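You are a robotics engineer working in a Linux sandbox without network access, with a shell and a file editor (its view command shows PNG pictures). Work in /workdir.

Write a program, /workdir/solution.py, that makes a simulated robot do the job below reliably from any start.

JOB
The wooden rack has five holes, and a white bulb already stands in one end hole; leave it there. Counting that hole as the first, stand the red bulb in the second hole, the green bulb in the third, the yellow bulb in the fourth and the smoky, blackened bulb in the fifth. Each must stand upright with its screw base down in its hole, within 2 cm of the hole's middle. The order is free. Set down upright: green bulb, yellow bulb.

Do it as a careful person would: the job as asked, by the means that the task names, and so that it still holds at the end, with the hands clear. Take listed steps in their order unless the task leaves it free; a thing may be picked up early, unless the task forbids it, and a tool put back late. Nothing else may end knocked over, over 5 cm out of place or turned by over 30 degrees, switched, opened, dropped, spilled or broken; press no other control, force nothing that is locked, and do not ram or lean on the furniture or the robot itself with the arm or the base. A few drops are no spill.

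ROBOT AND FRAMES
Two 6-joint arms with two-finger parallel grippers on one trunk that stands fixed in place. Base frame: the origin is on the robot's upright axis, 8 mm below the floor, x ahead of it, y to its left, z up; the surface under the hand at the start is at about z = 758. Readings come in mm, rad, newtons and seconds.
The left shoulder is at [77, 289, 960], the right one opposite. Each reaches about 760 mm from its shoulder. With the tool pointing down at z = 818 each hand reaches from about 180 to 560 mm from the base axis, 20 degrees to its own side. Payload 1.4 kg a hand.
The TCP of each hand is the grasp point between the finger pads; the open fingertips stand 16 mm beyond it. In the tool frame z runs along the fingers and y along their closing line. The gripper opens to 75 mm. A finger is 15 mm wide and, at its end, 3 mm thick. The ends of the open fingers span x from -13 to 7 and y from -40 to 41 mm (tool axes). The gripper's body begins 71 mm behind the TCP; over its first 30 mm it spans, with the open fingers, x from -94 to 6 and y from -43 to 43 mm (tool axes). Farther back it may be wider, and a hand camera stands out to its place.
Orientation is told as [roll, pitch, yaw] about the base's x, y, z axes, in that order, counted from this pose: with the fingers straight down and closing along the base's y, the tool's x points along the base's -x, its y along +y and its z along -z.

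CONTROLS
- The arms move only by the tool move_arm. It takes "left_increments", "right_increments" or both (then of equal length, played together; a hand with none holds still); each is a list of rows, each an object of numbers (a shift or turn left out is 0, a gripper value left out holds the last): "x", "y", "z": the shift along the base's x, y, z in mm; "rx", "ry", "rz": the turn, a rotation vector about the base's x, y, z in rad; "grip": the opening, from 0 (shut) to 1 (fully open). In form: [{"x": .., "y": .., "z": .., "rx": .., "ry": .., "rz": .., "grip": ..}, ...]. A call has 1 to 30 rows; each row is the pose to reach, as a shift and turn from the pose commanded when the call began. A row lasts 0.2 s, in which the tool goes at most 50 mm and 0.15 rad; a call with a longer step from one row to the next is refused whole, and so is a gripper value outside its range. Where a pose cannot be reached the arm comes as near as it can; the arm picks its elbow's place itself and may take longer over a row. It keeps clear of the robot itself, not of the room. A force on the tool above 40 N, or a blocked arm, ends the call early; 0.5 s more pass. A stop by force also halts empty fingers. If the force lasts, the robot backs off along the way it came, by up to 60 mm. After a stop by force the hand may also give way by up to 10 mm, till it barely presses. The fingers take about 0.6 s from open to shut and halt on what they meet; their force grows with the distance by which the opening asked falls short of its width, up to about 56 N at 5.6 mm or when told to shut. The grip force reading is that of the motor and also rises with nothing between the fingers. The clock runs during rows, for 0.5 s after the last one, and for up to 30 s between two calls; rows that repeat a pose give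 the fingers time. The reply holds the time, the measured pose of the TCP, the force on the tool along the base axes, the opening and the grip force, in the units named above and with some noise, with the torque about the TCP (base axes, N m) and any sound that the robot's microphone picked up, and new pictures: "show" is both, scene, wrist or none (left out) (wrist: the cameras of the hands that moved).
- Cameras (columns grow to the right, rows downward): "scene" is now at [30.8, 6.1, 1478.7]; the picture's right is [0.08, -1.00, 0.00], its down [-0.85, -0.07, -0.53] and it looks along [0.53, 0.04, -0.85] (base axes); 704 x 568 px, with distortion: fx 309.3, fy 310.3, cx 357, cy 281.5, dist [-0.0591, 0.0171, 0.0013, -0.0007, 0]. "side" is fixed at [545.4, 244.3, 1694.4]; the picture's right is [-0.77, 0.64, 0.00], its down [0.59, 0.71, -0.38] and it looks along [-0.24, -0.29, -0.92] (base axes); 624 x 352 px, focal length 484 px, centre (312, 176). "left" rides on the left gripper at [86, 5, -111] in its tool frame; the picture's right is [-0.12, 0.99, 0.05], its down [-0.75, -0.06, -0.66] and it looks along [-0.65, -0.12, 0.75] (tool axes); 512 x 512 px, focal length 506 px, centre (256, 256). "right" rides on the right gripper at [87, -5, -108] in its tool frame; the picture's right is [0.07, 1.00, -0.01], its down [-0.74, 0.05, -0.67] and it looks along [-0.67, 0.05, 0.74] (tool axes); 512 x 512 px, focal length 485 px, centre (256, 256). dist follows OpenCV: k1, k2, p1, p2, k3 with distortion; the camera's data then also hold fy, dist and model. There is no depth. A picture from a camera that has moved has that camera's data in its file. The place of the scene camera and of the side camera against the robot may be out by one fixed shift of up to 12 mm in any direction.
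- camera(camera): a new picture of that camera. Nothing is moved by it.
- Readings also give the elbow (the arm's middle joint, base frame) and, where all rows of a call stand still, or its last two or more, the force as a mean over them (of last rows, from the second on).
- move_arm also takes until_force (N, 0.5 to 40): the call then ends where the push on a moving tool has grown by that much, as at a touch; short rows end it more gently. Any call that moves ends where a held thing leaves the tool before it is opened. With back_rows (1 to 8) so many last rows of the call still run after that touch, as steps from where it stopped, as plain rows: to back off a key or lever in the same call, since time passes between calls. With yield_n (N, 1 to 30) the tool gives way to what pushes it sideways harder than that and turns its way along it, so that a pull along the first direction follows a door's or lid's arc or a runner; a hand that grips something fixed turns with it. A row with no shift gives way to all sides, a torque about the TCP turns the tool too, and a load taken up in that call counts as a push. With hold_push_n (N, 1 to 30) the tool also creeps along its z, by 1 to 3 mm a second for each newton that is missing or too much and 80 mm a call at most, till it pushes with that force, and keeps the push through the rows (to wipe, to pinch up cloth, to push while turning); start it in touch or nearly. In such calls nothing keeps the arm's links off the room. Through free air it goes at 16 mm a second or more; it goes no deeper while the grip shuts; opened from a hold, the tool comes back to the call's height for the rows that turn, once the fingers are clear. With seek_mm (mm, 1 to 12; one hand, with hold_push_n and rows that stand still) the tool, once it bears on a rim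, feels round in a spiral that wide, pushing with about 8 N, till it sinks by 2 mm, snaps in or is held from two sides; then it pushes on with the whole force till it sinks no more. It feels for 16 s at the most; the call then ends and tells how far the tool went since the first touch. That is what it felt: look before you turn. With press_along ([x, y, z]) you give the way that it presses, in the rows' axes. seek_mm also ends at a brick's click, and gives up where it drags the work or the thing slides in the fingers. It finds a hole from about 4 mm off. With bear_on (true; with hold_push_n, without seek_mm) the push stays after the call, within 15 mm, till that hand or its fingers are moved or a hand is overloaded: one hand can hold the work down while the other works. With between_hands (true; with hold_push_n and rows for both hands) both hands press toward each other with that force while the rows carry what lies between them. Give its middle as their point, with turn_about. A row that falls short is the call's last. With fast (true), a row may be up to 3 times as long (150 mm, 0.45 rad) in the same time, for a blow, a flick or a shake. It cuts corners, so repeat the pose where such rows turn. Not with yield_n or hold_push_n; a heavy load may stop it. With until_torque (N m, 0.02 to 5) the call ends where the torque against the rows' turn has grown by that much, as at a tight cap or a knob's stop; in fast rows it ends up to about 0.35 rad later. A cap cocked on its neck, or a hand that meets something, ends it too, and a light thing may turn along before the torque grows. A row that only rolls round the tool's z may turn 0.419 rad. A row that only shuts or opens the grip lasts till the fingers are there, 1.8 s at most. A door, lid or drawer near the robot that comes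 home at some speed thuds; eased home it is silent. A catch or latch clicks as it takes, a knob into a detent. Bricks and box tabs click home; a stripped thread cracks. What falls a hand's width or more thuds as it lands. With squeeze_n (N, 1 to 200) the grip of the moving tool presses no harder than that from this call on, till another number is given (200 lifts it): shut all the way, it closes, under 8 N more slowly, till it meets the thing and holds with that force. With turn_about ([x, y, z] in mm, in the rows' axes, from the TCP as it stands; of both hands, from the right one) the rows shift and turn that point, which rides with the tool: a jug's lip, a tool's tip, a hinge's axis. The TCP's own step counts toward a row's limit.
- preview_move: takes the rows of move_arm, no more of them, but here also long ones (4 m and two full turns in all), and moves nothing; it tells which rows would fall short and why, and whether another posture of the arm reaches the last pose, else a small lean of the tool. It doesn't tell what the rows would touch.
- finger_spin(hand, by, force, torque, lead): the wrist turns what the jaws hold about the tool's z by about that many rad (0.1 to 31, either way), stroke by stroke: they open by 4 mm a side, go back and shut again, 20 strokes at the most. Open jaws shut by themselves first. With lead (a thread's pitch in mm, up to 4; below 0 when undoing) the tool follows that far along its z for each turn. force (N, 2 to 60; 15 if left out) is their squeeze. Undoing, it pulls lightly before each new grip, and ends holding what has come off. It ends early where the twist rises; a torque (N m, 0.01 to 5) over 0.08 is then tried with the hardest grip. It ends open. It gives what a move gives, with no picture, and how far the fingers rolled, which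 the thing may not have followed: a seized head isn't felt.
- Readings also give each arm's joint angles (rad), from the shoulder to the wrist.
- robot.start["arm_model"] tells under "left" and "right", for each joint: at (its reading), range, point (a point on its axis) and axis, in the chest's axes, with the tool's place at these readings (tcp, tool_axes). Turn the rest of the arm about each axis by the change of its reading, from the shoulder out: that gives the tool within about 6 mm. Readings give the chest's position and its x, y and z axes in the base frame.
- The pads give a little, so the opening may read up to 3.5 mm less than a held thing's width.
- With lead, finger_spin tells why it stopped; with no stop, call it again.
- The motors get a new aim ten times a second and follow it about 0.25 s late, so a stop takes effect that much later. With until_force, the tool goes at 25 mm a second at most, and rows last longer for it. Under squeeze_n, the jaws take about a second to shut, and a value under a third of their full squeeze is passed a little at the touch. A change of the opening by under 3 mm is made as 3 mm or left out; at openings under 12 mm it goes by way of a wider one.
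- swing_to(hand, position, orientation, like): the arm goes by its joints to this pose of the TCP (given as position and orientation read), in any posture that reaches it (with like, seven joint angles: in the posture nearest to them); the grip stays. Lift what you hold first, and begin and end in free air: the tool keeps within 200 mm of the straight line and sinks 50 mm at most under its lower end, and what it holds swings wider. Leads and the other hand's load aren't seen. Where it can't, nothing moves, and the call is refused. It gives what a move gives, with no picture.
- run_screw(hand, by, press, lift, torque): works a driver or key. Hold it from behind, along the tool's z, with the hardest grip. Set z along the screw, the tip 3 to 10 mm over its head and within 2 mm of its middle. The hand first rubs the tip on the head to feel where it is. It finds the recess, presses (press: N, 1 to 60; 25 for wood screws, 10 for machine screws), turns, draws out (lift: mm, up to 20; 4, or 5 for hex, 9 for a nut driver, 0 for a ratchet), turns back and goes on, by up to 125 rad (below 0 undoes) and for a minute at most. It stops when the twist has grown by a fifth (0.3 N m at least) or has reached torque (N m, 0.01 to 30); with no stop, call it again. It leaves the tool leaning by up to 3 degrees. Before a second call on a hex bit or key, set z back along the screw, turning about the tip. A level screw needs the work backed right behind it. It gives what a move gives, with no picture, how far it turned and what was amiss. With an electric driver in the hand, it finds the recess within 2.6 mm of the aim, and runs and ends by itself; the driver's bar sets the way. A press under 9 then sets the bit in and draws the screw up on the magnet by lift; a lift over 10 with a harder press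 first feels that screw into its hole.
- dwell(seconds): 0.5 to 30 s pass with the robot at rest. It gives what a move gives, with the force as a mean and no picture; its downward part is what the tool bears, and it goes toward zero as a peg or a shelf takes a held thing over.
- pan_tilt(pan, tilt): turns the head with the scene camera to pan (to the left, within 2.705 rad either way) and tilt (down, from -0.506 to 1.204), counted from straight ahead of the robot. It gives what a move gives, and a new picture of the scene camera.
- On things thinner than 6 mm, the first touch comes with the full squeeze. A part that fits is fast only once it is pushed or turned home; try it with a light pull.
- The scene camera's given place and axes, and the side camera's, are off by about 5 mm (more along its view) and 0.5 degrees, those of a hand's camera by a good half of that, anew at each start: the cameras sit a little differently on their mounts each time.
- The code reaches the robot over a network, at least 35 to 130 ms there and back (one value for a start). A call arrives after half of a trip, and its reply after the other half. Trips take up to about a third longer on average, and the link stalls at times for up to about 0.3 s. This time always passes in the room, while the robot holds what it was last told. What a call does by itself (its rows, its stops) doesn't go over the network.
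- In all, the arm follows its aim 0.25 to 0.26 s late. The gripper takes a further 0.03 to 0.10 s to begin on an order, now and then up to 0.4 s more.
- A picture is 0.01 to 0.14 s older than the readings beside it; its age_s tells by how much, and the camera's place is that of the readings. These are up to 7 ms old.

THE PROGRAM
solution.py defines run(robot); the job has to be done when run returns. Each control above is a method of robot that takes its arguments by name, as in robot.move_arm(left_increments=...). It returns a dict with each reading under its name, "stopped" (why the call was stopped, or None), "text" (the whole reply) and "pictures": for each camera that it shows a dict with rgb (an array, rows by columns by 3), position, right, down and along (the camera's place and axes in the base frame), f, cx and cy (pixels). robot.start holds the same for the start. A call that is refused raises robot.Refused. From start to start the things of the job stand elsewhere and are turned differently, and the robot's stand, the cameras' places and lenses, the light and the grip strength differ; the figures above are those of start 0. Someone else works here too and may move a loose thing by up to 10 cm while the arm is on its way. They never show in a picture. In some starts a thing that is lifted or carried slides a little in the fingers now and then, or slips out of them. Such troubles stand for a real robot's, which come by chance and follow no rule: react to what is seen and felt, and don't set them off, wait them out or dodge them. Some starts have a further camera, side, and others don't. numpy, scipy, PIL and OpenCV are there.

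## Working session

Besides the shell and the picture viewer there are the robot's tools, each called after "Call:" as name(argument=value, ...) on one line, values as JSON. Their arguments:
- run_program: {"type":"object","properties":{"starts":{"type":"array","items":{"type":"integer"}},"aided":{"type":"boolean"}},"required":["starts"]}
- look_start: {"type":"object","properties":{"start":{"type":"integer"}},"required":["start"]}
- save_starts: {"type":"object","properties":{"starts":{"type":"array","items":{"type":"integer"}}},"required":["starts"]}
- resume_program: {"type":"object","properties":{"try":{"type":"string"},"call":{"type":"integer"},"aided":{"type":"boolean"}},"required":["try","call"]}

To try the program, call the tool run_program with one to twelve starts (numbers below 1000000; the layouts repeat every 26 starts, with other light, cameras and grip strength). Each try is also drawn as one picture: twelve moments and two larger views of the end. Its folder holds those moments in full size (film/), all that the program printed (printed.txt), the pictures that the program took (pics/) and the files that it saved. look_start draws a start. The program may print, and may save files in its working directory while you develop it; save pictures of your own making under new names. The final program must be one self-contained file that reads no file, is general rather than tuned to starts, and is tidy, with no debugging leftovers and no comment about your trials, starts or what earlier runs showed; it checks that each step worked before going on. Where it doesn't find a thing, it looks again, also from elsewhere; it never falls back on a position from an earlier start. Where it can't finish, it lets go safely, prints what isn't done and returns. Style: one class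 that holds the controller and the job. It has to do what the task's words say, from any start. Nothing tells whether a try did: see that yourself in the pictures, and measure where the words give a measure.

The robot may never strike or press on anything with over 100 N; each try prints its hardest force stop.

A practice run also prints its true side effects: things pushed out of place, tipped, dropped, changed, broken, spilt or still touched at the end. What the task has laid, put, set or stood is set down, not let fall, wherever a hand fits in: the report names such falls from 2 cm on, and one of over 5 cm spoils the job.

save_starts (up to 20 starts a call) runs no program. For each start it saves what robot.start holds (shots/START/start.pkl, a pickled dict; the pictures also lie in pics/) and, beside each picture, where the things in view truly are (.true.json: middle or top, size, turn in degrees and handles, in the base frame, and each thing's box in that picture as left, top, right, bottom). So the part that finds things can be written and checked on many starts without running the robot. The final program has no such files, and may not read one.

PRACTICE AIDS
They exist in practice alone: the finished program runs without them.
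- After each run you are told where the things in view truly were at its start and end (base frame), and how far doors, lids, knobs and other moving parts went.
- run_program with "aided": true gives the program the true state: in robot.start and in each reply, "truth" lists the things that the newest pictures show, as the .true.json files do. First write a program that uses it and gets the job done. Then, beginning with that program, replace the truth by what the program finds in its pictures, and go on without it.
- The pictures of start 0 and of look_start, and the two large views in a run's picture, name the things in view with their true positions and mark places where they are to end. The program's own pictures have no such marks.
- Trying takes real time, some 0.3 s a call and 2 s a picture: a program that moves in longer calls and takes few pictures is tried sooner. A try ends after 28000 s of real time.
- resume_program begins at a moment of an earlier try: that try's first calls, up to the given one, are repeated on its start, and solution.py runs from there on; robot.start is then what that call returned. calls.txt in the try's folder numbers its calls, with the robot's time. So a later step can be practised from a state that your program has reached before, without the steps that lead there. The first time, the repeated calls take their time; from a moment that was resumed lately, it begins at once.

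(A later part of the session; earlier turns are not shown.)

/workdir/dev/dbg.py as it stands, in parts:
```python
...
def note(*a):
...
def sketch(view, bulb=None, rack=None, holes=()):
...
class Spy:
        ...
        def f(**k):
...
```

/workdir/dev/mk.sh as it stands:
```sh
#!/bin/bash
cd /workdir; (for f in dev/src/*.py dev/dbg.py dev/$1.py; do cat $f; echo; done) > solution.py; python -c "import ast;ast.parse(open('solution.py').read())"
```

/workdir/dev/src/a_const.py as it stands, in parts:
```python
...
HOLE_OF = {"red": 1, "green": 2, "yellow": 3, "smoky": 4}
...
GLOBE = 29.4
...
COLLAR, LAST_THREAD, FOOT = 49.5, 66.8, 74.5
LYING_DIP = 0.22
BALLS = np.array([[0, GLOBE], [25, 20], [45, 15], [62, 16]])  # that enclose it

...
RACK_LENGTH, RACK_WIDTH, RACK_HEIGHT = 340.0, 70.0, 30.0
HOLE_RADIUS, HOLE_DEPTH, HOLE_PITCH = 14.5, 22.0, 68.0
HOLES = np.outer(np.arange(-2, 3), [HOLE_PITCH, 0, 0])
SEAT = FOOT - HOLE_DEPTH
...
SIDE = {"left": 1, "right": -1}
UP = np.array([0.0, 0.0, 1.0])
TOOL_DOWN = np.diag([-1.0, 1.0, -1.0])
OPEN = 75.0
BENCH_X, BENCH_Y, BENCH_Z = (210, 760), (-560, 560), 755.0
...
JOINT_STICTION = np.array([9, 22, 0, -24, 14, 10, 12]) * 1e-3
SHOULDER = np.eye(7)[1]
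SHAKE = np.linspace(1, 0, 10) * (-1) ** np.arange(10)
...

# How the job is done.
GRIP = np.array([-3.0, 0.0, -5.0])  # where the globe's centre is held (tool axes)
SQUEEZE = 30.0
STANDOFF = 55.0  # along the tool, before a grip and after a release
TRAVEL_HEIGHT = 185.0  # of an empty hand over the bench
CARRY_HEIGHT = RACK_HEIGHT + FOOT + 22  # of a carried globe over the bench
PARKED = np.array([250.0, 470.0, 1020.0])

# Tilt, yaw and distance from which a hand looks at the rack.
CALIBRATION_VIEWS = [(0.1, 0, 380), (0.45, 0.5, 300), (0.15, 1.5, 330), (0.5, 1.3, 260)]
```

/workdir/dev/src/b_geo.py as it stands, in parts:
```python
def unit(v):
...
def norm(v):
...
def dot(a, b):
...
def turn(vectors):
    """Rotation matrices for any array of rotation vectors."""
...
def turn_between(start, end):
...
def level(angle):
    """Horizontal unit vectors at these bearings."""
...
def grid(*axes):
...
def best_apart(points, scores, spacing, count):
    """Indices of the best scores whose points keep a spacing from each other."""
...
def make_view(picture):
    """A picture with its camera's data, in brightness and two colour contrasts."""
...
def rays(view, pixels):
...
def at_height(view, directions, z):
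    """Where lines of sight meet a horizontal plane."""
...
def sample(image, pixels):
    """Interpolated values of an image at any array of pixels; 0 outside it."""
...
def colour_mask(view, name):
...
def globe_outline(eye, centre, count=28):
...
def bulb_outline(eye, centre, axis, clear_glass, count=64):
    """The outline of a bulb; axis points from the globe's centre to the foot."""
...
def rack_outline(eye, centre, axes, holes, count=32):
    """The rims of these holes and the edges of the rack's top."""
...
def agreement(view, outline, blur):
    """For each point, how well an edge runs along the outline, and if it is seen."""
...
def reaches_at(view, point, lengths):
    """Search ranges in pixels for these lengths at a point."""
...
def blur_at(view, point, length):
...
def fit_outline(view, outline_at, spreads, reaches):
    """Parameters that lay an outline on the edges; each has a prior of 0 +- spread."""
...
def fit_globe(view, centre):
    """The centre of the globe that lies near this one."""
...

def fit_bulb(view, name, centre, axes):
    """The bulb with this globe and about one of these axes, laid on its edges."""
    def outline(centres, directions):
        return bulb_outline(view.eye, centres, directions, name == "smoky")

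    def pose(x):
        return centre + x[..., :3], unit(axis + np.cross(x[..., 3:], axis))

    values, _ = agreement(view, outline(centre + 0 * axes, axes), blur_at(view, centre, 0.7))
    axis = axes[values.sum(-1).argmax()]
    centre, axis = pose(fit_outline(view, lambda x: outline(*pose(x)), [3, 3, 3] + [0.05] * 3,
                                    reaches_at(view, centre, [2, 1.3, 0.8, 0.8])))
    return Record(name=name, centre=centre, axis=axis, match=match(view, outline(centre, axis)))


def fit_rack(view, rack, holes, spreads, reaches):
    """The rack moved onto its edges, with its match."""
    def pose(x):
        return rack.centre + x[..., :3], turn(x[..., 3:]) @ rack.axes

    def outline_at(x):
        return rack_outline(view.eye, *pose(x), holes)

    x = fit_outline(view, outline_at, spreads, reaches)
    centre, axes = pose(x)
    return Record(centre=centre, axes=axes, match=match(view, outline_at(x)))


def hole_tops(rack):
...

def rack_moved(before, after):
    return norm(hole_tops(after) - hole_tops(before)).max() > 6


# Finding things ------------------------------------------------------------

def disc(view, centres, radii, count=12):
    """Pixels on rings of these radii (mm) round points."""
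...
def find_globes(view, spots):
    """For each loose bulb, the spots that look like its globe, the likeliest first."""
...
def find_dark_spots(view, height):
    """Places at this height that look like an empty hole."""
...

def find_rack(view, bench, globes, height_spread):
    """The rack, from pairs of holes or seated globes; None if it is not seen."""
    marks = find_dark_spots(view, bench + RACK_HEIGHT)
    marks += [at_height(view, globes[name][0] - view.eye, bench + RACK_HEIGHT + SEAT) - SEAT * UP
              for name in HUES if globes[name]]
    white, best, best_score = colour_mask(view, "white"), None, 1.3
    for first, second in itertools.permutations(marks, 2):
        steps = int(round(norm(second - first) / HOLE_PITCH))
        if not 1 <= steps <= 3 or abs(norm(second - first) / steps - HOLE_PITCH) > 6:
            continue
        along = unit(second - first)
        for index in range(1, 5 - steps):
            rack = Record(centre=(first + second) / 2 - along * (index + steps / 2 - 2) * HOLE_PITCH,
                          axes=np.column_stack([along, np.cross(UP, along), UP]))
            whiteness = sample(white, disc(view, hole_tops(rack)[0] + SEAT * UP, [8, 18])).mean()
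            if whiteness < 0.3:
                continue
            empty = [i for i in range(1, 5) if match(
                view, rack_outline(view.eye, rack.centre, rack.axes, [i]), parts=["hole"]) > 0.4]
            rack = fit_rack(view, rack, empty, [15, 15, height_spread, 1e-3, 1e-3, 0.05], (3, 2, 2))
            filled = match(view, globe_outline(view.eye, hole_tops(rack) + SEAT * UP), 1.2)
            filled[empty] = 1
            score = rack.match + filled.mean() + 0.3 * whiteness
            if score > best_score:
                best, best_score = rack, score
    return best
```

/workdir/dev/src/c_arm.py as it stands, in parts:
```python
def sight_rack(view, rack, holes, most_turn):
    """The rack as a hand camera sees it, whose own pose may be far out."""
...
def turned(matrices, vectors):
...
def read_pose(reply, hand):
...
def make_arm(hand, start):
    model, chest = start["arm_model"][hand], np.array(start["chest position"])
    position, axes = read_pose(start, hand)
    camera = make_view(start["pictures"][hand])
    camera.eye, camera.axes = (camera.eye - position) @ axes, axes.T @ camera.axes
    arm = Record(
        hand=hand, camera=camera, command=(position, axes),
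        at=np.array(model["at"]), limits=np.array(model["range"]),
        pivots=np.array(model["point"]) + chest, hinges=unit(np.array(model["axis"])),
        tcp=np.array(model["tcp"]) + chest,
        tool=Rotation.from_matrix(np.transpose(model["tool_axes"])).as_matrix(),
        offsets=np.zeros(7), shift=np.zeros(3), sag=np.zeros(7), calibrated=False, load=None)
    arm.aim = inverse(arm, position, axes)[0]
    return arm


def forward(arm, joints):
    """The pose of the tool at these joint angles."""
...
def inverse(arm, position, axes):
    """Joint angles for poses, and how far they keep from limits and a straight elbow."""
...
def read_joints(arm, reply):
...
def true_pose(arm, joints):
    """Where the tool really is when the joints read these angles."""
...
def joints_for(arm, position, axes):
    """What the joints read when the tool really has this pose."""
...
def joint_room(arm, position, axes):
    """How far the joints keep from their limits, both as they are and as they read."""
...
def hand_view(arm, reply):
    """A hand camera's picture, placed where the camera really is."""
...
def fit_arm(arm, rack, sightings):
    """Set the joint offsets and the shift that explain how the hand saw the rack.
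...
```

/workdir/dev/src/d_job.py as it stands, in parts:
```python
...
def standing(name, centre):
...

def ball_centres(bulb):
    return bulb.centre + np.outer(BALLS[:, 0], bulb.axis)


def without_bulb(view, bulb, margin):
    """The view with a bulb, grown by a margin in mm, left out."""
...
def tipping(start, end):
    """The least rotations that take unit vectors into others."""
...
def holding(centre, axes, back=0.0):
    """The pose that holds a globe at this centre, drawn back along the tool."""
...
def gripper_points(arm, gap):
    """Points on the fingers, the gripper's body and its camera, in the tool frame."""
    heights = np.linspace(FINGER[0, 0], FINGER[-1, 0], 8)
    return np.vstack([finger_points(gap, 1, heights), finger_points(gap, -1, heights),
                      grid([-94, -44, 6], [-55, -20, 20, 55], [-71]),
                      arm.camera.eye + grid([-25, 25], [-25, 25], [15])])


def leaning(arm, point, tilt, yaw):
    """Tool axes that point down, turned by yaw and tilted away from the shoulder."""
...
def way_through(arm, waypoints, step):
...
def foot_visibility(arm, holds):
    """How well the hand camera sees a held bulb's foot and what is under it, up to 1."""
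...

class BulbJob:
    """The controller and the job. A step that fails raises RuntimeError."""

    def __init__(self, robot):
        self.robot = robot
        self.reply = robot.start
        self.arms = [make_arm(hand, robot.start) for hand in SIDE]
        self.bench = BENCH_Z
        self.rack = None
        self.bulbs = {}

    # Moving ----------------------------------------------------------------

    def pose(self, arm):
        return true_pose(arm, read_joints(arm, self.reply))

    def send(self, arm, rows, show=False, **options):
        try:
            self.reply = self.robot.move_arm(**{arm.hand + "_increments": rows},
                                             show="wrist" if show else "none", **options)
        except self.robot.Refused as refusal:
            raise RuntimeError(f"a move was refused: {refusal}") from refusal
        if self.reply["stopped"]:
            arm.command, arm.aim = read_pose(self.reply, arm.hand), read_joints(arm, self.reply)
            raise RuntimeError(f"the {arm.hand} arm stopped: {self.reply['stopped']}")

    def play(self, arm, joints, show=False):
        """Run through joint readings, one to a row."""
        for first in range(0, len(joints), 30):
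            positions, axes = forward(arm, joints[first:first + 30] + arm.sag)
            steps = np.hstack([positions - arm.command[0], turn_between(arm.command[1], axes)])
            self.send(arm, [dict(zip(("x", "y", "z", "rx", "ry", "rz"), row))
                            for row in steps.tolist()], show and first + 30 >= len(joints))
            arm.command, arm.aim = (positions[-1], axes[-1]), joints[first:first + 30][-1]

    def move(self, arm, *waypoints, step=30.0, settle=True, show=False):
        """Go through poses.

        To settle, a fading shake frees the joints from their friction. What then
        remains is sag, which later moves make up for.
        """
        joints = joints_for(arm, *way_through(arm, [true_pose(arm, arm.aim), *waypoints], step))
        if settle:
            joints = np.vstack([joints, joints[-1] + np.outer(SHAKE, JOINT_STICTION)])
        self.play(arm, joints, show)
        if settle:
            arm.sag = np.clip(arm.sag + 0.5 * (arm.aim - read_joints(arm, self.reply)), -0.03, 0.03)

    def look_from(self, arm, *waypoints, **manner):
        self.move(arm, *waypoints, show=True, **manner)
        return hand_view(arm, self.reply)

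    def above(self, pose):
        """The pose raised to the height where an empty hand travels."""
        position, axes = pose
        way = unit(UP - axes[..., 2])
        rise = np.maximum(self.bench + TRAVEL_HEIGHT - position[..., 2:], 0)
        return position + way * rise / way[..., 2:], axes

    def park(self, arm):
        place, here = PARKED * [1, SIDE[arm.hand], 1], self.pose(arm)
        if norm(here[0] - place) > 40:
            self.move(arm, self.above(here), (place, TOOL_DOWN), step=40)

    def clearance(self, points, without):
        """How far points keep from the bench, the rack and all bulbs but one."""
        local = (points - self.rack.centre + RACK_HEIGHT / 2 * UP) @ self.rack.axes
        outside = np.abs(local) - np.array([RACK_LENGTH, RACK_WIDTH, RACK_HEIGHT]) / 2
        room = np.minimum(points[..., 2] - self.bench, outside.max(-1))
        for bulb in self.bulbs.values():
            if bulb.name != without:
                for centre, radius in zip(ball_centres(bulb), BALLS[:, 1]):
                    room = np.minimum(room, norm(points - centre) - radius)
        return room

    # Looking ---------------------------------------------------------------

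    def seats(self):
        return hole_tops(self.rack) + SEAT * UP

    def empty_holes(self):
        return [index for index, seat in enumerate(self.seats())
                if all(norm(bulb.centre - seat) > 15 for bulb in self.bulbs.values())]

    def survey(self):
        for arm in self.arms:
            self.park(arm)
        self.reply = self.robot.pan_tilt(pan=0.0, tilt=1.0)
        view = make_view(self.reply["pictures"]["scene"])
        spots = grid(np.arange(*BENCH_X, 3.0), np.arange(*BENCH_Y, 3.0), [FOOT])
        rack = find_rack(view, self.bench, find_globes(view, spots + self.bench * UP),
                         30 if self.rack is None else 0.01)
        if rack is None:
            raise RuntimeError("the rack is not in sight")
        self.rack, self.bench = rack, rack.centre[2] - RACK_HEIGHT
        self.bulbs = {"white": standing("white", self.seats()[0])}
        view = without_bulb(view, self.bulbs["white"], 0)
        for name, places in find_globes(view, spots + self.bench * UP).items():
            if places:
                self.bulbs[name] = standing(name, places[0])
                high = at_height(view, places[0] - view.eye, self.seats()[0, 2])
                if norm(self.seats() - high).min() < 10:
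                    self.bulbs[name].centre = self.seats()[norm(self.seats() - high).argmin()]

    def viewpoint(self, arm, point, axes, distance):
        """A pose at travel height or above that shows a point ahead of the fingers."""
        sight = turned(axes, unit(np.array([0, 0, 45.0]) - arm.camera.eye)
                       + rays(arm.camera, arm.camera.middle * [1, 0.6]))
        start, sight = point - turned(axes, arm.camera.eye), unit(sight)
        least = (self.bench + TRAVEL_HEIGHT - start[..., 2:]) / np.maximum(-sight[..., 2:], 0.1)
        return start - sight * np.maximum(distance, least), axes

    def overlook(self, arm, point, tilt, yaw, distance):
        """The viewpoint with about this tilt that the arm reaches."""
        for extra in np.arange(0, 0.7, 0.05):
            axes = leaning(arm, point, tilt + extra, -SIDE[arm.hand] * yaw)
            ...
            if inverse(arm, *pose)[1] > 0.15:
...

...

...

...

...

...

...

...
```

View /workdir/start0/pics/000_side.png

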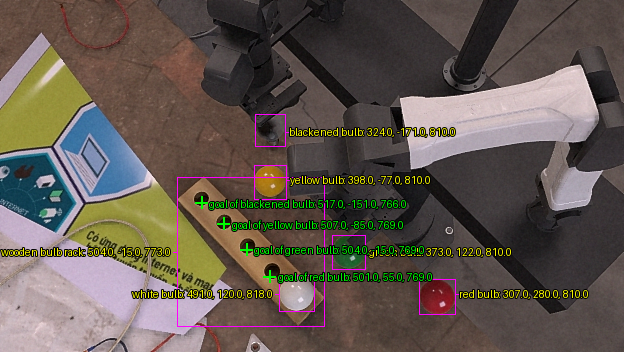

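```bash
cd /workdir && cp -r dev/src dev/src_v1 && cat > dev/ed.py <<'EOF'
G='/workdir/dev/src/b_geo.py'; A='/workdir/dev/src/c_arm.py'; D='/workdir/dev/src/d_job.py'; C='/workdir/dev/src/a_const.py'
def sub(f,a,b,c=1):
    s=open(f).read(); assert s.count(a)>=1,(f,a); open(f,'w').write(s.replace(a,b,c))
def between(f,a,b,new):
    s=open(f).read(); i=s.index(a); j=s.index(b,i) if b else len(s); open(f,'w').write(s[:i]+new+s[j:])
EOF
cd dev && python - <<'EOF'
from ed import *
between(G,'def fit_bulb(','def fit_rack(','''def fit_bulb(view, expected, centre, axes):
    """The bulb with this globe and about one of these axes, laid on its edges.

    Where the globe hides the neck, the expected axis is kept.
    """
    def outline(centres, directions):
        return bulb_outline(view.eye, centres, directions, expected.name == "smoky")

    def pose(x):
        return centre + x[..., :3], unit(axis + np.cross(x[..., 3:], axis))

    values, _ = agreement(view, outline(centre + 0 * axes, axes), blur_at(view, centre, 0.7))
    axis = axes[np.argmax(values.sum(-1) - np.minimum(30 * norm(axes - expected.axis), 7))]
    centre, axis = pose(fit_outline(view, lambda x: outline(*pose(x)), [3, 3, 3] + [0.05] * 3,
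                                    reaches_at(view, centre, [2, 1.3, 0.8, 0.8])))
    return Record(name=expected.name, centre=centre, axis=axis,
                  match=match(view, outline(centre, axis)))


''')
between(G,'def rack_moved(','# Finding things -','''def seats(rack):
    """Where the globes' centres are when bulbs stand in the holes."""
    return hole_tops(rack) + SEAT * UP


''')
between(G,'def find_rack(',None,'''def find_rack(view, bench, globes, height_spread):
    """The rack, from pairs of holes or seated globes; None if it is not seen."""
    marks = find_dark_spots(view, bench + RACK_HEIGHT)
    marks += [at_height(view, spot - view.eye, bench + RACK_HEIGHT + SEAT) - SEAT * UP
              for name in HUES for spot in globes[name][:2]]
    white, best, best_score = colour_mask(view, "white"), None, 0.9
    for first, second in itertools.permutations(marks, 2):
        steps = int(round(norm(second - first) / HOLE_PITCH))
        if not 1 <= steps <= 3 or abs(norm(second - first) / steps - HOLE_PITCH) > 6:
            continue
        along = unit(second - first)
        for index in range(1, 5 - steps):
            centre = (first + second) / 2 - along * (index + steps / 2 - 2) * HOLE_PITCH
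            rack = Record(centre=centre, axes=np.column_stack([along, np.cross(UP, along), UP]))
            whiteness = sample(white, disc(view, seats(rack)[0], [8, 18])).mean()
            if whiteness < 0.3:
                continue
            empty = [i for i in range(1, 5) if hole_match(view, rack, [i]) > 0.4]
            rack = fit_rack(view, rack, empty, [15, 15, height_spread, 1e-3, 1e-3, 0.05], (3, 2, 2))
            shown = np.maximum([hole_match(view, rack, [i]) for i in range(5)],
                               seat_matches(view, rack))
            score = rack.match + shown.mean() + 0.3 * whiteness
            if score > best_score:
                best, best_score = rack, score
    return best


def hole_match(view, rack, holes):
    return match(view, rack_outline(view.eye, rack.centre, rack.axes, holes), parts=["hole"])


def seat_matches(view, rack):
    """For each hole, how well the picture shows a globe over it."""
    shifts = np.arange(-4, 4.1)
    spots = seats(rack)[:, None] + grid(shifts, shifts, [0])
    return match(view, globe_outline(view.eye, spots, 48)).max(1)


def find_seated(view, rack):
    """The hole of each bulb that stands in the rack."""
    seated = {"white": 0}
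    for index in 1 + np.flatnonzero(seat_matches(view, rack)[1:] > 0.2):
        glass = disc(view, seats(rack)[index], [6, 12, 18, 24])
        colours = [name for name in HUES if sample(colour_mask(view, name), glass).mean() > 0.3]
        seated[colours[0] if colours else "smoky"] = index
    return seated
''')
sub(D,'''    """Points on the fingers, the gripper's body and its camera, in the tool frame."""''','''    """Points on the fingers, the gripper's body, the wrist and the camera (tool frame)."""''')
sub(D,'''[-55, -20, 20, 55], [-71]),
''','''[-55, -20, 20, 55], [-71]),
                      grid([-94, -44, 6], [-50, 0, 50], [-120, -165, -210, -255]),
''')
between(D,'class BulbJob:',None,'''class BulbJob:
    """The controller and the job. A step that fails raises RuntimeError."""

    def __init__(self, robot):
        self.robot = robot
        self.reply = robot.start
        self.arms = {hand: make_arm(hand, robot.start) for hand in SIDE}
        self.bench = BENCH_Z
        self.rack = None
        self.bulbs = {}
        self.seated = {}
        self.false_spots = {name: [] for name in HOLE_OF}

    # Moving ----------------------------------------------------------------

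    def pose(self, arm):
        return true_pose(arm, read_joints(arm, self.reply))

    def restart(self, arm):
        """Count the next rows from where the arm is, as the robot does after a stop."""
        arm.command = read_pose(self.reply, arm.hand)
        arm.aim = read_joints(arm, self.reply) - arm.sag

    def send(self, arm, rows, show=False, **options):
        try:
            self.reply = self.robot.move_arm(**{arm.hand + "_increments": rows},
                                             show="wrist" if show else "none", **options)
        except self.robot.Refused as refusal:
            raise RuntimeError(f"a move was refused: {refusal}") from refusal
        if self.reply["stopped"]:
            self.restart(arm)
            raise RuntimeError(f"the {arm.hand} arm stopped: {self.reply['stopped']}")

    def play(self, arm, joints, show=False):
        """Run through joint readings, one to a row."""
        for first in range(0, len(joints), 30):
            aims = joints[first:first + 30]
            positions, axes = forward(arm, np.clip(aims + arm.sag, *arm.limits.T))
            steps = np.hstack([positions - arm.command[0], turn_between(arm.command[1], axes)])
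            self.send(arm, [dict(zip(("x", "y", "z", "rx", "ry", "rz"), row))
                            for row in steps.tolist()], show and first + 30 >= len(joints))
            arm.command, arm.aim = (positions[-1], axes[-1]), aims[-1]
            if "out of reach" in self.reply["text"]:
                self.restart(arm)
                raise RuntimeError(f"a pose is out of the {arm.hand} arm's reach")

    def move(self, arm, *waypoints, step=30.0, settle=True, show=False):
        """Go through poses.

        To settle, a fading shake frees the joints from their friction. What then
        remains is sag, which later moves make up for.
        """
        joints = joints_for(arm, *way_through(arm, [true_pose(arm, arm.aim), *waypoints], step))
        if not settle:
            self.play(arm, joints, show)
            return
        self.play(arm, np.vstack([joints, joints[-1] + np.outer(SHAKE, JOINT_STICTION)]), show)
        reached = read_joints(arm, self.reply)
        if norm(forward(arm, reached)[0] - forward(arm, arm.aim)[0]) > 18:
            self.restart(arm)
            raise RuntimeError(f"the {arm.hand} hand did not get to its aim")
        arm.sag = np.clip(arm.sag + np.clip((arm.aim - reached) / 2, -0.012, 0.012), -0.04, 0.04)

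    def look_from(self, arm, *waypoints, **manner):
        self.move(arm, *waypoints, show=True, **manner)
        return hand_view(arm, self.reply)

    def above(self, pose):
        """The pose raised to the height where an empty hand travels."""
        position, axes = pose
        way = unit(UP - axes[..., 2])
        rise = np.maximum(self.bench + TRAVEL_HEIGHT - position[..., 2:], 0)
        return position + way * rise / way[..., 2:], axes

    def park(self, arm):
        place, here = PARKED * [1, SIDE[arm.hand], 1], self.pose(arm)
        if norm(here[0] - place) > 60:
            self.move(arm, self.above(here), (place, leaning(arm, place, 0.25, 0)), step=35)

    def clearance(self, points, without):
        """How far points keep from the bench, the rack and all bulbs but one."""
        local = (points - self.rack.centre + RACK_HEIGHT / 2 * UP) @ self.rack.axes
        outside = np.abs(local) - np.array([RACK_LENGTH, RACK_WIDTH, RACK_HEIGHT]) / 2
        room = np.minimum(points[..., 2] - self.bench, outside.max(-1))
        for bulb in self.bulbs.values():
            if bulb.name != without:
                for centre, radius in zip(ball_centres(bulb), BALLS[:, 1]):
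                    room = np.minimum(room, norm(points - centre) - radius)
        return room

    # Looking ---------------------------------------------------------------

    def empty_holes(self):
        return [index for index in range(len(HOLES)) if index not in self.seated.values()]

    def survey(self):
        """Park the hands and look with the head, from more sides while something is missing."""
        for arm in self.arms.values():
            self.park(arm)
        loose, seen = {}, False
        for pan, tilt in HEAD_VIEWS:
            self.reply = self.robot.pan_tilt(pan=pan, tilt=tilt)
            view = make_view(self.reply["pictures"]["scene"])
            seen = seen or self.survey_rack(view)
            if seen:
                loose = {**self.survey_bench(view), **loose}
                if all(name in self.seated or name in loose for name in HOLE_OF):
                    break
        if not seen:
            raise RuntimeError("the rack is not in sight")
        self.bulbs.update(loose)
        note("survey", self.rack.centre, self.seated, {n: b.centre for n, b in loose.items()})

    def bench_spots(self):
        return grid(np.arange(*BENCH_X, 3.0), np.arange(*BENCH_Y, 3.0), [self.bench + FOOT])

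    def survey_rack(self, view):
        """Keep the rack and the bulbs in it; tells whether the picture shows it."""
        rack = find_rack(view, self.bench, find_globes(view, self.bench_spots()),
                         30 if self.rack is None else 0.01)
        if rack is not None:
            self.rack, self.bench = rack, rack.centre[2] - RACK_HEIGHT
            self.seated = find_seated(view, rack)
            self.bulbs = {name: standing(name, seats(rack)[i]) for name, i in self.seated.items()}
        return rack is not None

    def survey_bench(self, view):
        """The loose bulbs, taken to be standing. Spots that a hand found empty come last."""
        for bulb in self.bulbs.values():
            view = without_bulb(view, bulb, 0)
        loose = {}
        for name, spots in find_globes(view, self.bench_spots()).items():
            if spots and name not in self.seated:
                doubts = [sum(norm(spot - false) < 40 for false in self.false_spots[name])
                          for spot in spots]
                loose[name] = standing(name, spots[int(np.argmin(doubts))])
        return loose

    def overlook(self, arm, point, tilt, yaw, distance):
        """Look at a point from travel height or above, with the least tilt from this one on."""
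        sight = (unit(np.array([0, 0, 45.0]) - arm.camera.eye)
                 + rays(arm.camera, arm.camera.middle * [1, 0.6]))
        for extra in np.arange(0, 1.0, 0.05):
            axes = leaning(arm, point, tilt + extra, -SIDE[arm.hand] * yaw)
            start, along = point - axes @ arm.camera.eye, unit(axes @ sight)
            least = (self.bench + TRAVEL_HEIGHT - start[2]) / max(-along[2], 0.1)
            pose = start - along * max(distance, least), axes
            if joint_room(arm, *pose) > 0.1:
                return self.look_from(arm, self.above(self.pose(arm)), pose)
        raise RuntimeError(f"the {arm.hand} hand cannot look there")

    def calibrate(self, arm):
        """Find the arm's joint errors from several views of the rack."""
        rack, holes, sightings = self.rack, self.empty_holes(), []
        arm.offsets, arm.shift = 0 * arm.offsets, 0 * arm.shift
        for viewpoint in 2 * CALIBRATION_VIEWS:
            view = self.overlook(arm, hole_tops(rack)[1:].mean(0), *viewpoint)
            found = sight_rack(view, rack, holes, 0.15 if sightings else 0.35)
            if found is not None:
                position, axes = self.pose(arm)
                sightings.append((read_joints(arm, self.reply),
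                                  (found.centre - position) @ axes, axes.T @ found.axes))
                misses = fit_arm(arm, rack, sightings)
            if len(sightings) == len(CALIBRATION_VIEWS):
                break
        self.survey()
        moved = norm(hole_tops(self.rack) - hole_tops(rack)).max() > 10
        if moved or len(sightings) < 3 or misses.max() > 16:
            raise RuntimeError(f"the {arm.hand} hand's views of the rack disagree")
        arm.calibrated = True
        note("cal", arm.hand, misses, np.degrees(arm.offsets), arm.shift)

    def ready_arms(self):
        arms = [arm for arm in self.arms.values() if arm.calibrated]
        if not arms:
            raise RuntimeError("neither arm is calibrated")
        return arms

    def inspect(self, name):
        """Look at a bulb from close by, to learn if it is there and how it stands or lies."""
        if name not in self.bulbs:
            raise RuntimeError(f"the {name} bulb is not in sight")
        bulb = self.bulbs[name]
        arm = min(self.ready_arms(), key=lambda arm: norm(bulb.centre - arm.pivots[0]))
        for viewpoint in INSPECTION_VIEWS:
            found = self.find_loose(self.overlook(arm, bulb.centre, *viewpoint), bulb, 120)
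            if found is not None and norm(found.centre - bulb.centre) < 15:
                self.bulbs[name] = bulb if upright(found) else found
                return self.bulbs[name]
            bulb = found or bulb
        self.false_spots[name].append(self.bulbs[name].centre)
        raise RuntimeError(f"the {name} bulb is not where the head saw it")

    def find_loose(self, view, bulb, spread):
        """A loose bulb in a hand's picture, within a spread of where it was, or None."""
        shifts, heights = np.arange(-spread, spread + 1, 2.5), np.arange(-8, 9, 4)
        if spread > 30:
            heights = self.bench + np.arange(GLOBE, 110, 9) - bulb.centre[2]
        for other in self.bulbs.values():
            nearer = norm(other.centre - view.eye) < norm(bulb.centre - view.eye)
            if other.name != bulb.name and (nearer or other.name == "white"):
                view = without_bulb(view, other, 2)
        bearing, dip = grid(np.arange(0, 2 * np.pi, 0.05), np.arange(-0.3, 0.8, 0.065)).T
        lying = np.cos(dip)[:, None] * level(bearing) - np.outer(np.sin(dip), UP)
        found = []
        for spot in find_globes(view, bulb.centre + grid(shifts, shifts, heights))[bulb.name]:
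            centre = fit_globe(view, spot)
            high = centre[2] > self.bench + FOOT - 14
            found.append(fit_bulb(view, bulb, centre, -UP[None] if high else lying))
        best = max(found, key=lambda item: item.match, default=None)
        note("loose", bulb.name, best and (best.centre - bulb.centre, best.axis * 57.3, best.match), [f.match for f in found if norm(f.centre - best.centre) > 10])
        sketch(view, best)
        return best if best is not None and best.match > 0.3 else None

    def find_held(self, arm, view):
        """The bulb between a hand's fingers; keeps how it lies in the tool frame."""
        view = Record(**{**vars(view), "eye": arm.camera.eye, "axes": arm.camera.axes,
                         "clear": np.ones_like(view.clear)})
        load, shifts = arm.load, np.arange(-14.4, 14.5, 1.2)
        spots = load.centre + grid(shifts, shifts[6:-6], shifts)
        roundness = match(view, globe_outline(view.eye, spots, 64), 2.5)
        starts = [load.centre] + [spots[i] for i in best_apart(spots, roundness, 3, 4)]
        axes = turn(0.025 * grid(np.arange(-10, 11), np.arange(-32, 33), [0])) @ load.axis
        best = max((fit_bulb(view, load, centre, axes) for centre in starts),
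                   key=lambda bulb: bulb.match - norm(bulb.centre - load.centre) / 200)
        note("held", best.centre, best.axis * 57.3, "lean", (self.pose(arm)[1] @ best.axis)[:2] * 57.3, best.match)
        sketch(view, best)
        if best.match < 0.25:
            raise RuntimeError(f"the {load.name} bulb is not seen between the fingers")
        arm.load = best
        return self.held(arm)

    def held(self, arm):
        position, axes = self.pose(arm)
        return Record(name=arm.load.name, centre=position + axes @ arm.load.centre,
                      axis=axes @ arm.load.axis)

    def find_rack_near(self, view, rack, held):
        """The rack in a hand's picture, past the held bulb."""
        holes, shifts = self.empty_holes(), np.arange(-27, 28, 1.5)
        view = without_bulb(view, held, 0.5)
        for bulb in self.bulbs.values():
            view = without_bulb(view, bulb, 4)
        centres = rack.centre + grid(shifts, shifts, np.arange(-8, 9, 4))
        values, _ = agreement(view, rack_outline(view.eye, centres, rack.axes, holes), 2.0)
        guess = Record(centre=centres[values.sum(-1).argmax()], axes=rack.axes)
        found = fit_rack(view, guess, holes, [3, 3, 3, 0.01, 0.01, 0.015], (8, 5, 3, 3))
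        note("rack", found.centre - rack.centre, np.degrees(turn_between(rack.axes, found.axes)), hole_match(view, found, [HOLE_OF[held.name]]), found.match)
        sketch(view, held, found, holes)
        if found.match < 0.2:
            raise RuntimeError("the rack is not where it was")
        return found

    # Planning --------------------------------------------------------------

    def merit(self, arm, bulb, axes, watched):
        """How good it is to take or leave a bulb with these tool axes; below 0 won't do.

        The arm has to reach, the gripper to keep clear, and the camera should
        see the spot that lies so far along the bulb's axis as watched tells.
        """
        grip, back = holding(bulb.centre, axes), holding(bulb.centre, axes, STANDOFF)
        lifted = grip[0] + (self.bench + CARRY_HEIGHT - bulb.centre[2]) * UP, axes
        room = np.min([joint_room(arm, *pose) for pose in (grip, lifted, self.above(back))], 0)
        points = gripper_points(arm, OPEN) - GRIP
        points = np.vstack([points, points - [0, 0, STANDOFF]])
        clear = np.zeros_like(room)
        clear[room > 0] = self.clearance(
            bulb.centre + points @ np.swapaxes(axes[room > 0], -1, -2), bulb.name).min(-1)
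        spot = bulb.centre + watched * bulb.axis
        sight = unit(grip[0] + turned(axes, arm.camera.eye) + 0.7 * watched * UP - spot)
        others = [other.centre - spot for other in self.bulbs.values() if other.name != bulb.name]
        beside = np.min([norm(o - sight * np.maximum(dot(sight, o), 0)) for o in others], 0)
        return np.min([(room - 0.02) / 0.3, (clear - 3) / 15,
                       np.clip(0.4 + (beside - GLOBE) / 30, 0.05, 1)], 0)

    def plans(self, bulb, goal, holds, worth):
        """For each arm that can, the best tool axes to take a bulb and leave it at the goal.

        holds are the bulb's possible axes in the tool frame; worth(arm) rates them.
        """
        spins = np.radians(np.arange(0, 360, 7.5))
        leave = tipping(holds @ TOOL_DOWN.T, -UP) @ TOOL_DOWN
        leave = turn(np.outer(spins, UP)) @ leave[:, None]
        take, goal = tipping(-UP, bulb.axis) @ leave, standing(bulb.name, goal)
        for arm in self.ready_arms():
            merits = np.broadcast_arrays(self.merit(arm, bulb, take, 25)[:, :, None],
                                         self.merit(arm, goal, leave, SEAT)[:, None],
                                         worth(arm)[:, None, None])
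            rolls = [inverse(arm, *holding(end.centre, axes))[0][..., -1]
                     for end, axes in ((bulb, take), (goal, leave))]
            effort = (0.1 * np.abs(rolls[0][:, :, None] - rolls[1][:, None])
                      + norm(bulb.centre + goal.centre - 2 * arm.pivots[0]) / 2000)
            worst = np.min(merits, 0)
            scores = np.where(worst > 0, worst + np.sum(merits, 0) - effort, -np.inf)
            hold, first, second = np.unravel_index(scores.argmax(), scores.shape)
            if worst.max() > 0:
                note("option", bulb.name, arm.hand, scores.max(), goal.centre, holds[hold] * 57.3, [m[hold, first, second] for m in merits])
                yield Record(score=scores.max(), arm=arm, goal=goal.centre,
                             take=take[hold, first], leave=leave[hold, second])

    def plan_insertion(self, bulb):
        """The best way to bring a bulb to its hole in one grip, or None."""
        holds = unit(grid(np.arange(-0.1, 0.61, 0.1), np.arange(-0.6, 0.61, 0.1), [1]))
        plans = self.plans(bulb, seats(self.rack)[HOLE_OF[bulb.name]], holds,
                           lambda arm: foot_visibility(arm, holds) - 1.2 * holds[:, 1] ** 2)
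        return max(plans, key=lambda plan: plan.score, default=None)

    def free_places(self, bulb):
        """Roomy places near a bulb, before the rack, for its globe when it stands there."""
        front = -np.sign(self.rack.centre @ self.rack.axes[:, 1])
        places = grid(np.arange(-300, 301, 30), front * np.array([90, 120, 150]), [0])
        places = self.rack.centre + places @ self.rack.axes.T + (FOOT - RACK_HEIGHT) * UP
        room = self.clearance(places, bulb.name)
        scores = np.where(room > GLOBE + 15, room - norm(places - bulb.centre) / 10, -np.inf)
        return places[best_apart(places, scores, 70, 6)]

    def plan_standing(self, bulb):
        """The best way to stand a bulb on a free part of the bench, or None."""
        pitch, aside = grid(np.radians(np.arange(-80, 81, 10)), [-0.2, 0, 0.2]).T
        holds = unit(np.column_stack([np.sin(pitch), aside, np.cos(pitch)]))
        worth = 1 - 0.3 * np.abs(pitch) - 0.3 * (pitch < 0) - np.abs(aside)
        plans = [plan for place in self.free_places(bulb)
                 for plan in self.plans(bulb, place, holds, lambda arm: worth)]
        return max(plans, key=lambda plan: plan.score - norm(plan.goal - bulb.centre) / 1000,
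                   default=None)

    def plan_way(self, arm, goal, axes):
        """Poses that lift the held bulb and take it over the goal, low and round obstacles."""
        def over(centre, frame, rise):
            height = self.bench + CARRY_HEIGHT + rise
            return np.r_[centre[:2], height] - frame @ arm.load.centre, frame

        start, start_axes = self.held(arm).centre, self.pose(arm)[1]
        points = np.vstack([gripper_points(arm, 2 * GLOBE), ball_centres(arm.load)])
        radii = np.r_[np.zeros(len(points) - len(BALLS)), BALLS[:, 1]]
        aside = unit(np.cross(goal - start, UP))
        frames = way_through(arm, [self.pose(arm), holding(goal, axes)], 10)[1]
        ways, scores = [], []
        for share, detour, rise in grid([0.25, 0.5, 0.75], np.arange(-120, 121, 30), [0, 40, 85]):
            via = start + share * (goal - start) + detour * aside
            way = [over(start, start_axes, rise), over(via, frames[int(share * len(frames))], rise),
                   over(goal, axes, rise), over(goal, axes, 0)]
            places, turns = way_through(arm, way, 12)
            clear = self.clearance(places[:, None] + points @ np.swapaxes(turns, 1, 2), None)
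            room = joint_room(arm, places, turns).min()
            ways.append(way)
            scores.append(min((clear - radii).min(), 20) + 200 * min(room - 0.04, 0)
                          - abs(detour) / 40 - rise / 15)
        note("carry", max(scores), grid([0.25, 0.5, 0.75], np.arange(-120, 121, 30), [0, 40, 85])[np.argmax(scores)])
        return ways[int(np.argmax(scores))]

    # Handling --------------------------------------------------------------

    def grips(self, arm):
        return 2 * GLOBE - 14 < self.reply[arm.hand + "_finger_gap"] < 2 * GLOBE + 4

    def check_grip(self, arm):
        if not self.grips(arm):
            raise RuntimeError(f"the {arm.hand} hand does not hold its bulb")

    def line_up(self, arm, bulb, axes):
        """Bring the open fingers right before a bulb; returns it as seen from there."""
        self.move(arm, self.above(self.pose(arm)),
                  self.above(holding(bulb.centre, axes, STANDOFF)), settle=False)
        for tolerance in (3, 4, 5, 6):
            view = self.look_from(arm, holding(bulb.centre, axes, STANDOFF), step=20)
            found = self.find_loose(view, bulb, 25)
            if found is None or norm(found.axis - bulb.axis) > 0.3:
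                break
            position, frame = self.pose(arm)
            note("lined", (found.centre - position) @ frame - GRIP)
            if norm(((found.centre - position) @ frame - GRIP)[:2]) < tolerance:
                return found
            bulb = found
        raise RuntimeError(f"the {bulb.name} bulb is not where it was")

    def pick(self, arm, bulb, axes):
        """Slide the fingers over a bulb's globe, centre them on it and grip."""
        bulb = self.line_up(arm, bulb, axes)
        arm.load = Record(name=bulb.name, centre=GRIP, axis=bulb.axis @ axes)
        for tolerance in np.outer([1, 1, 1.3, 1.6, 2], [3, 1.5, 3.5]):
            view = self.look_from(arm, holding(bulb.centre, axes), step=10)
            position, frame = self.pose(arm)
            arm.load.centre, arm.load.axis = (bulb.centre - position) @ frame, bulb.axis @ frame
            bulb = self.find_held(arm, view)
            note("at grip", arm.load.centre - GRIP)
            if (np.abs(arm.load.centre - GRIP) < tolerance).all():
                del self.bulbs[bulb.name]
                self.seated.pop(bulb.name, None)
                self.send(arm, [{"grip": 0.0}], squeeze_n=SQUEEZE)
                self.check_grip(arm)
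                return
        raise RuntimeError(f"the fingers do not centre on the {bulb.name} bulb")

    def carry(self, arm, goal, axes):
        """Take the held bulb over the goal; returns the hand's view there."""
        lifted, *way = self.plan_way(arm, goal, axes)
        self.move(arm, lifted, step=12)
        self.check_grip(arm)
        view = self.look_from(arm, *way, step=22)
        self.check_grip(arm)
        return view

    def carrying(self, arm, foot, axes):
        """The pose near these tool axes that has the held bulb upright on this point."""
        axes = tipping(axes @ arm.load.axis, -UP) @ axes
        return foot - axes @ foot_of(arm.load), axes

    def touch_down(self, arm, target, axes):
        """Land the held bulb's foot on a point.

        Only the shoulder makes the last move. Friction holds the other joints,
        so the foot follows a known arc, and the arm settles anew until that arc hits.
        """
        landed = joints_for(arm, *self.carrying(arm, target, axes))
        position, frame = true_pose(arm, landed + 0.01 * SHOULDER)
        arc = (position + frame @ foot_of(arm.load) - target) / 0.01
        for height in (10, 7, 7, 7, 7, 7):
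            self.move(arm, true_pose(arm, landed + height / arc[2] * SHOULDER), step=6)
            self.check_grip(arm)
            offset = foot_of(self.held(arm)) - target
            note("hover", offset, offset - arc * offset[2] / arc[2], arm.sag * 1e3)
            if offset[2] > 2.5 and norm(offset - arc * offset[2] / arc[2]) < 0.8:
                break
        dip = JOINT_STICTION @ SHOULDER + np.linspace(-0.007, (height + 8) / -arc[2], 8)
        self.play(arm, arm.aim + np.outer(dip, SHOULDER))

    def depth(self, arm, place):
        return place[2] - foot_of(self.held(arm))[2]

    def sink(self, arm, place, axes):
        """Press the held bulb gently down at a place for as long as it gives."""
        for _ in range(5):
            depth = self.depth(arm, place)
            joints = joints_for(arm, *self.carrying(arm, place - (depth + 8) * UP, axes))
            self.play(arm, np.linspace(arm.aim, joints + JOINT_STICTION * SHOULDER, len(SHAKE))
                      + np.outer(0.6 * SHAKE, JOINT_STICTION))
            self.check_grip(arm)
            note("depth", foot_of(self.held(arm)) - place)
            if self.depth(arm, place) < depth + 2.5:
                return

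    def ease(self, arm):
        """Take the strain off the arm, and see that the held bulb is upright."""
        self.play(arm, np.linspace(arm.aim, read_joints(arm, self.reply), 3), show=True)
        return upright(self.find_held(arm, hand_view(arm, self.reply)))

    def release(self, arm):
        """Open the fingers and draw them back from the bulb."""
        self.send(arm, [{"grip": 1.0}])
        position, axes = self.pose(arm)
        arm.load = None
        self.move(arm, (position - STANDOFF * axes[:, 2], axes), step=8, settle=False)

    def insert(self, arm, goal, axes):
        """Stand the held bulb in its hole; where it lands on the rim, lift it and aim anew."""
        rack, name, view = self.rack, arm.load.name, self.carry(arm, goal, axes)
        for attempt in range(12):
            rack = self.find_rack_near(view, rack, self.find_held(arm, view))
            hole = hole_tops(rack)[HOLE_OF[name]]
            aim = hole + 0.8 * np.sqrt(max(attempt - 1, 0)) * level(2.4 * attempt)
            self.touch_down(arm, aim, axes)
            note("PECK", name, attempt, foot_of(self.held(arm)) - hole)
            if self.depth(arm, hole) > 0:
                self.sink(arm, aim, axes)
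            if self.depth(arm, hole) > SUNK and self.ease(arm) and self.depth(arm, hole) > SUNK:
                note("SEATED", foot_of(self.held(arm)) - hole)
                self.release(arm)
                return
            raised = np.r_[foot_of(self.held(arm))[:2], hole[2] + 15]
            view = self.look_from(arm, self.carrying(arm, raised, axes),
                                  self.carrying(arm, hole + HOVER * UP, axes), step=6)
            self.check_grip(arm)
        raise RuntimeError(f"the {name} bulb does not go into its hole")

    def stand(self, arm, goal, axes):
        """Stand the held bulb on the bench."""
        self.find_held(arm, self.carry(arm, goal, axes))
        self.touch_down(arm, goal - FOOT * UP, axes)
        self.sink(arm, goal - FOOT * UP, axes)
        if not self.ease(arm):
            raise RuntimeError(f"the {arm.load.name} bulb does not stand upright")
        self.release(arm)

    def let_go(self, arm):
        """Empty a hand: stand its bulb on the bench, or failing that lay it down."""
        for _ in range(2):
            if arm.load is None or not self.grips(arm):
                break
            try:
                self.stand(arm, *self.plan_leaving(arm))
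            except RuntimeError as trouble:
                print(f"While setting a bulb down: {trouble}.")
        if arm.load is not None:
            self.release(arm)

    def plan_leaving(self, arm):
        """The best free place and tool axes to stand the held bulb."""
        bulb, axes = self.held(arm), self.carrying(arm, 0 * UP, self.pose(arm)[1])[1]
        spins = np.radians(np.arange(-180, 180, 7.5))
        axes, places = turn(np.outer(spins, UP)) @ axes, self.free_places(bulb)
        scores = [np.minimum(self.merit(arm, standing(bulb.name, place), axes, SEAT), 0.6)
                  - 0.1 * np.abs(spins) - norm(place - bulb.centre) / 1000 for place in places]
        place, spin = np.unravel_index(np.argmax(scores), np.shape(scores))
        return places[place], axes[spin]

    # The job ---------------------------------------------------------------

    def handle(self, name):
        """Bring a bulb to its hole, or first stand it where it can be gripped for that."""
        bulb = self.inspect(name)
        direct = self.plan_insertion(bulb) if HOLE_OF[name] in self.empty_holes() else None
        plan = direct or self.plan_standing(bulb)
        if plan is None:
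            raise RuntimeError(f"no hand can get at the {name} bulb")
        note("plan", name, plan.arm.hand, plan.score, direct is not None)
        for arm in self.arms.values():
            if arm is not plan.arm:
                self.park(arm)
        self.pick(plan.arm, bulb, plan.take)
        (self.insert if direct else self.stand)(plan.arm, plan.goal, plan.leave)
        self.survey()

    def undone(self):
        return [name for name, hole in HOLE_OF.items() if self.seated.get(name) != hole]

    def recover(self):
        """Empty the hands and take stock; tells whether that worked."""
        for _ in range(4):
            try:
                for arm in self.arms.values():
                    self.let_go(arm)
                self.survey()
                return True
            except RuntimeError as trouble:
                print(f"While taking stock: {trouble}.")
        return False

    def work(self):
        """Take the open steps in turn; one that keeps failing waits for the others."""
        tries = dict.fromkeys([*self.arms, *HOLE_OF], 0)
        able = self.recover()
        while able and self.undone():
            steps = [hand for hand, arm in self.arms.items() if not arm.calibrated] + self.undone()
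            step = min(steps, key=lambda step: tries[step] // 4)
            tries[step] += 1
            if tries[step] > MOST_TRIES:
                break
            try:
                if step in self.arms:
                    self.calibrate(self.arms[step])
                else:
                    self.handle(step)
            except RuntimeError as trouble:
                print(f"Starting over: {trouble}.")
                note("TROUBLE", trouble)
                able = self.recover()
        for name in self.undone():
            print(f"Not done: the {name} bulb is not seen in hole {HOLE_OF[name] + 1}.")
        if not self.undone():
            print("All bulbs stand in their holes.")


def run(robot):
    BulbJob(robot).work()
''')
sub(D,'def ball_centres(','''def upright(bulb):
    return norm(bulb.axis + UP) < 0.17


def foot_of(bulb):
    return bulb.centre + FOOT * bulb.axis


def ball_centres(''')
sub(A,'limits=np.array(model["range"]),','limits=np.array(model["range"]) + [0.015, -0.015],')
sub(A,'    arm.aim = inverse','    arm.limits[2] = 0\n    arm.aim = inverse')
sub(C,'LYING_DIP = 0.22\n','')
between(C,'\n\n# How the job is done.',None,'''# How the job is done.
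GRIP = np.array([-3.0, 0.0, -5.0])  # where the globe's centre is held (tool axes)
SQUEEZE = 30.0
STANDOFF = 55.0  # along the tool, before a grip and after a release
TRAVEL_HEIGHT = 185.0  # of an empty hand over the bench
HOVER = 22.0  # of a carried bulb's foot over the rack's top
CARRY_HEIGHT = RACK_HEIGHT + HOVER + FOOT
SUNK = HOLE_DEPTH - 7  # a foot that is this deep is in its hole
PARKED = np.array([250.0, 470.0, 1020.0])
MOST_TRIES = 8

# Pan and tilt of the head; tilt, yaw and distance of a hand that looks at something.
HEAD_VIEWS = [(0.0, 1.0), (0.45, 0.9), (-0.45, 0.9), (0.0, 0.75)]
CALIBRATION_VIEWS = [(0.1, 0, 380), (0.45, 0.5, 300), (0.15, 1.5, 330), (0.5, 1.3, 260)]
INSPECTION_VIEWS = [(0.0, 0, 290), (0.0, 0.6, 260), (0.2, -0.4, 320), (0.0, 1.2, 290)]


''')
EOF
cd .. && echo 'run = wrapped(run)' > dev/x5.py && dev/mk.sh x5 && sed -i 's/if r.get(.stopped.) or r.get(.sound.): note(.STOP\/SOUND., r.get(.stopped.), r.get(.sound.))/if r.get("stopped") or any(w in r.get("text", "") for w in ("sound", "reach", "heard")): note("STOP\/SOUND", r.get("stopped"), [l for l in r["text"].split("\\n") if any(w in l for w in ("sound", "reach", "heard", "command"))])/' dev/dbg.py && grep -n STOP dev/dbg.py && dev/mk.sh x5
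```

```text
34:            if r.get("stopped") or any(w in r.get("text", "") for w in ("sound", "reach", "heard")): note("STOP/SOUND", r.get("stopped"), [l for l in r["text"].split("\n") if any(w in l for w in ("sound", "reach", "heard", "command"))])
```

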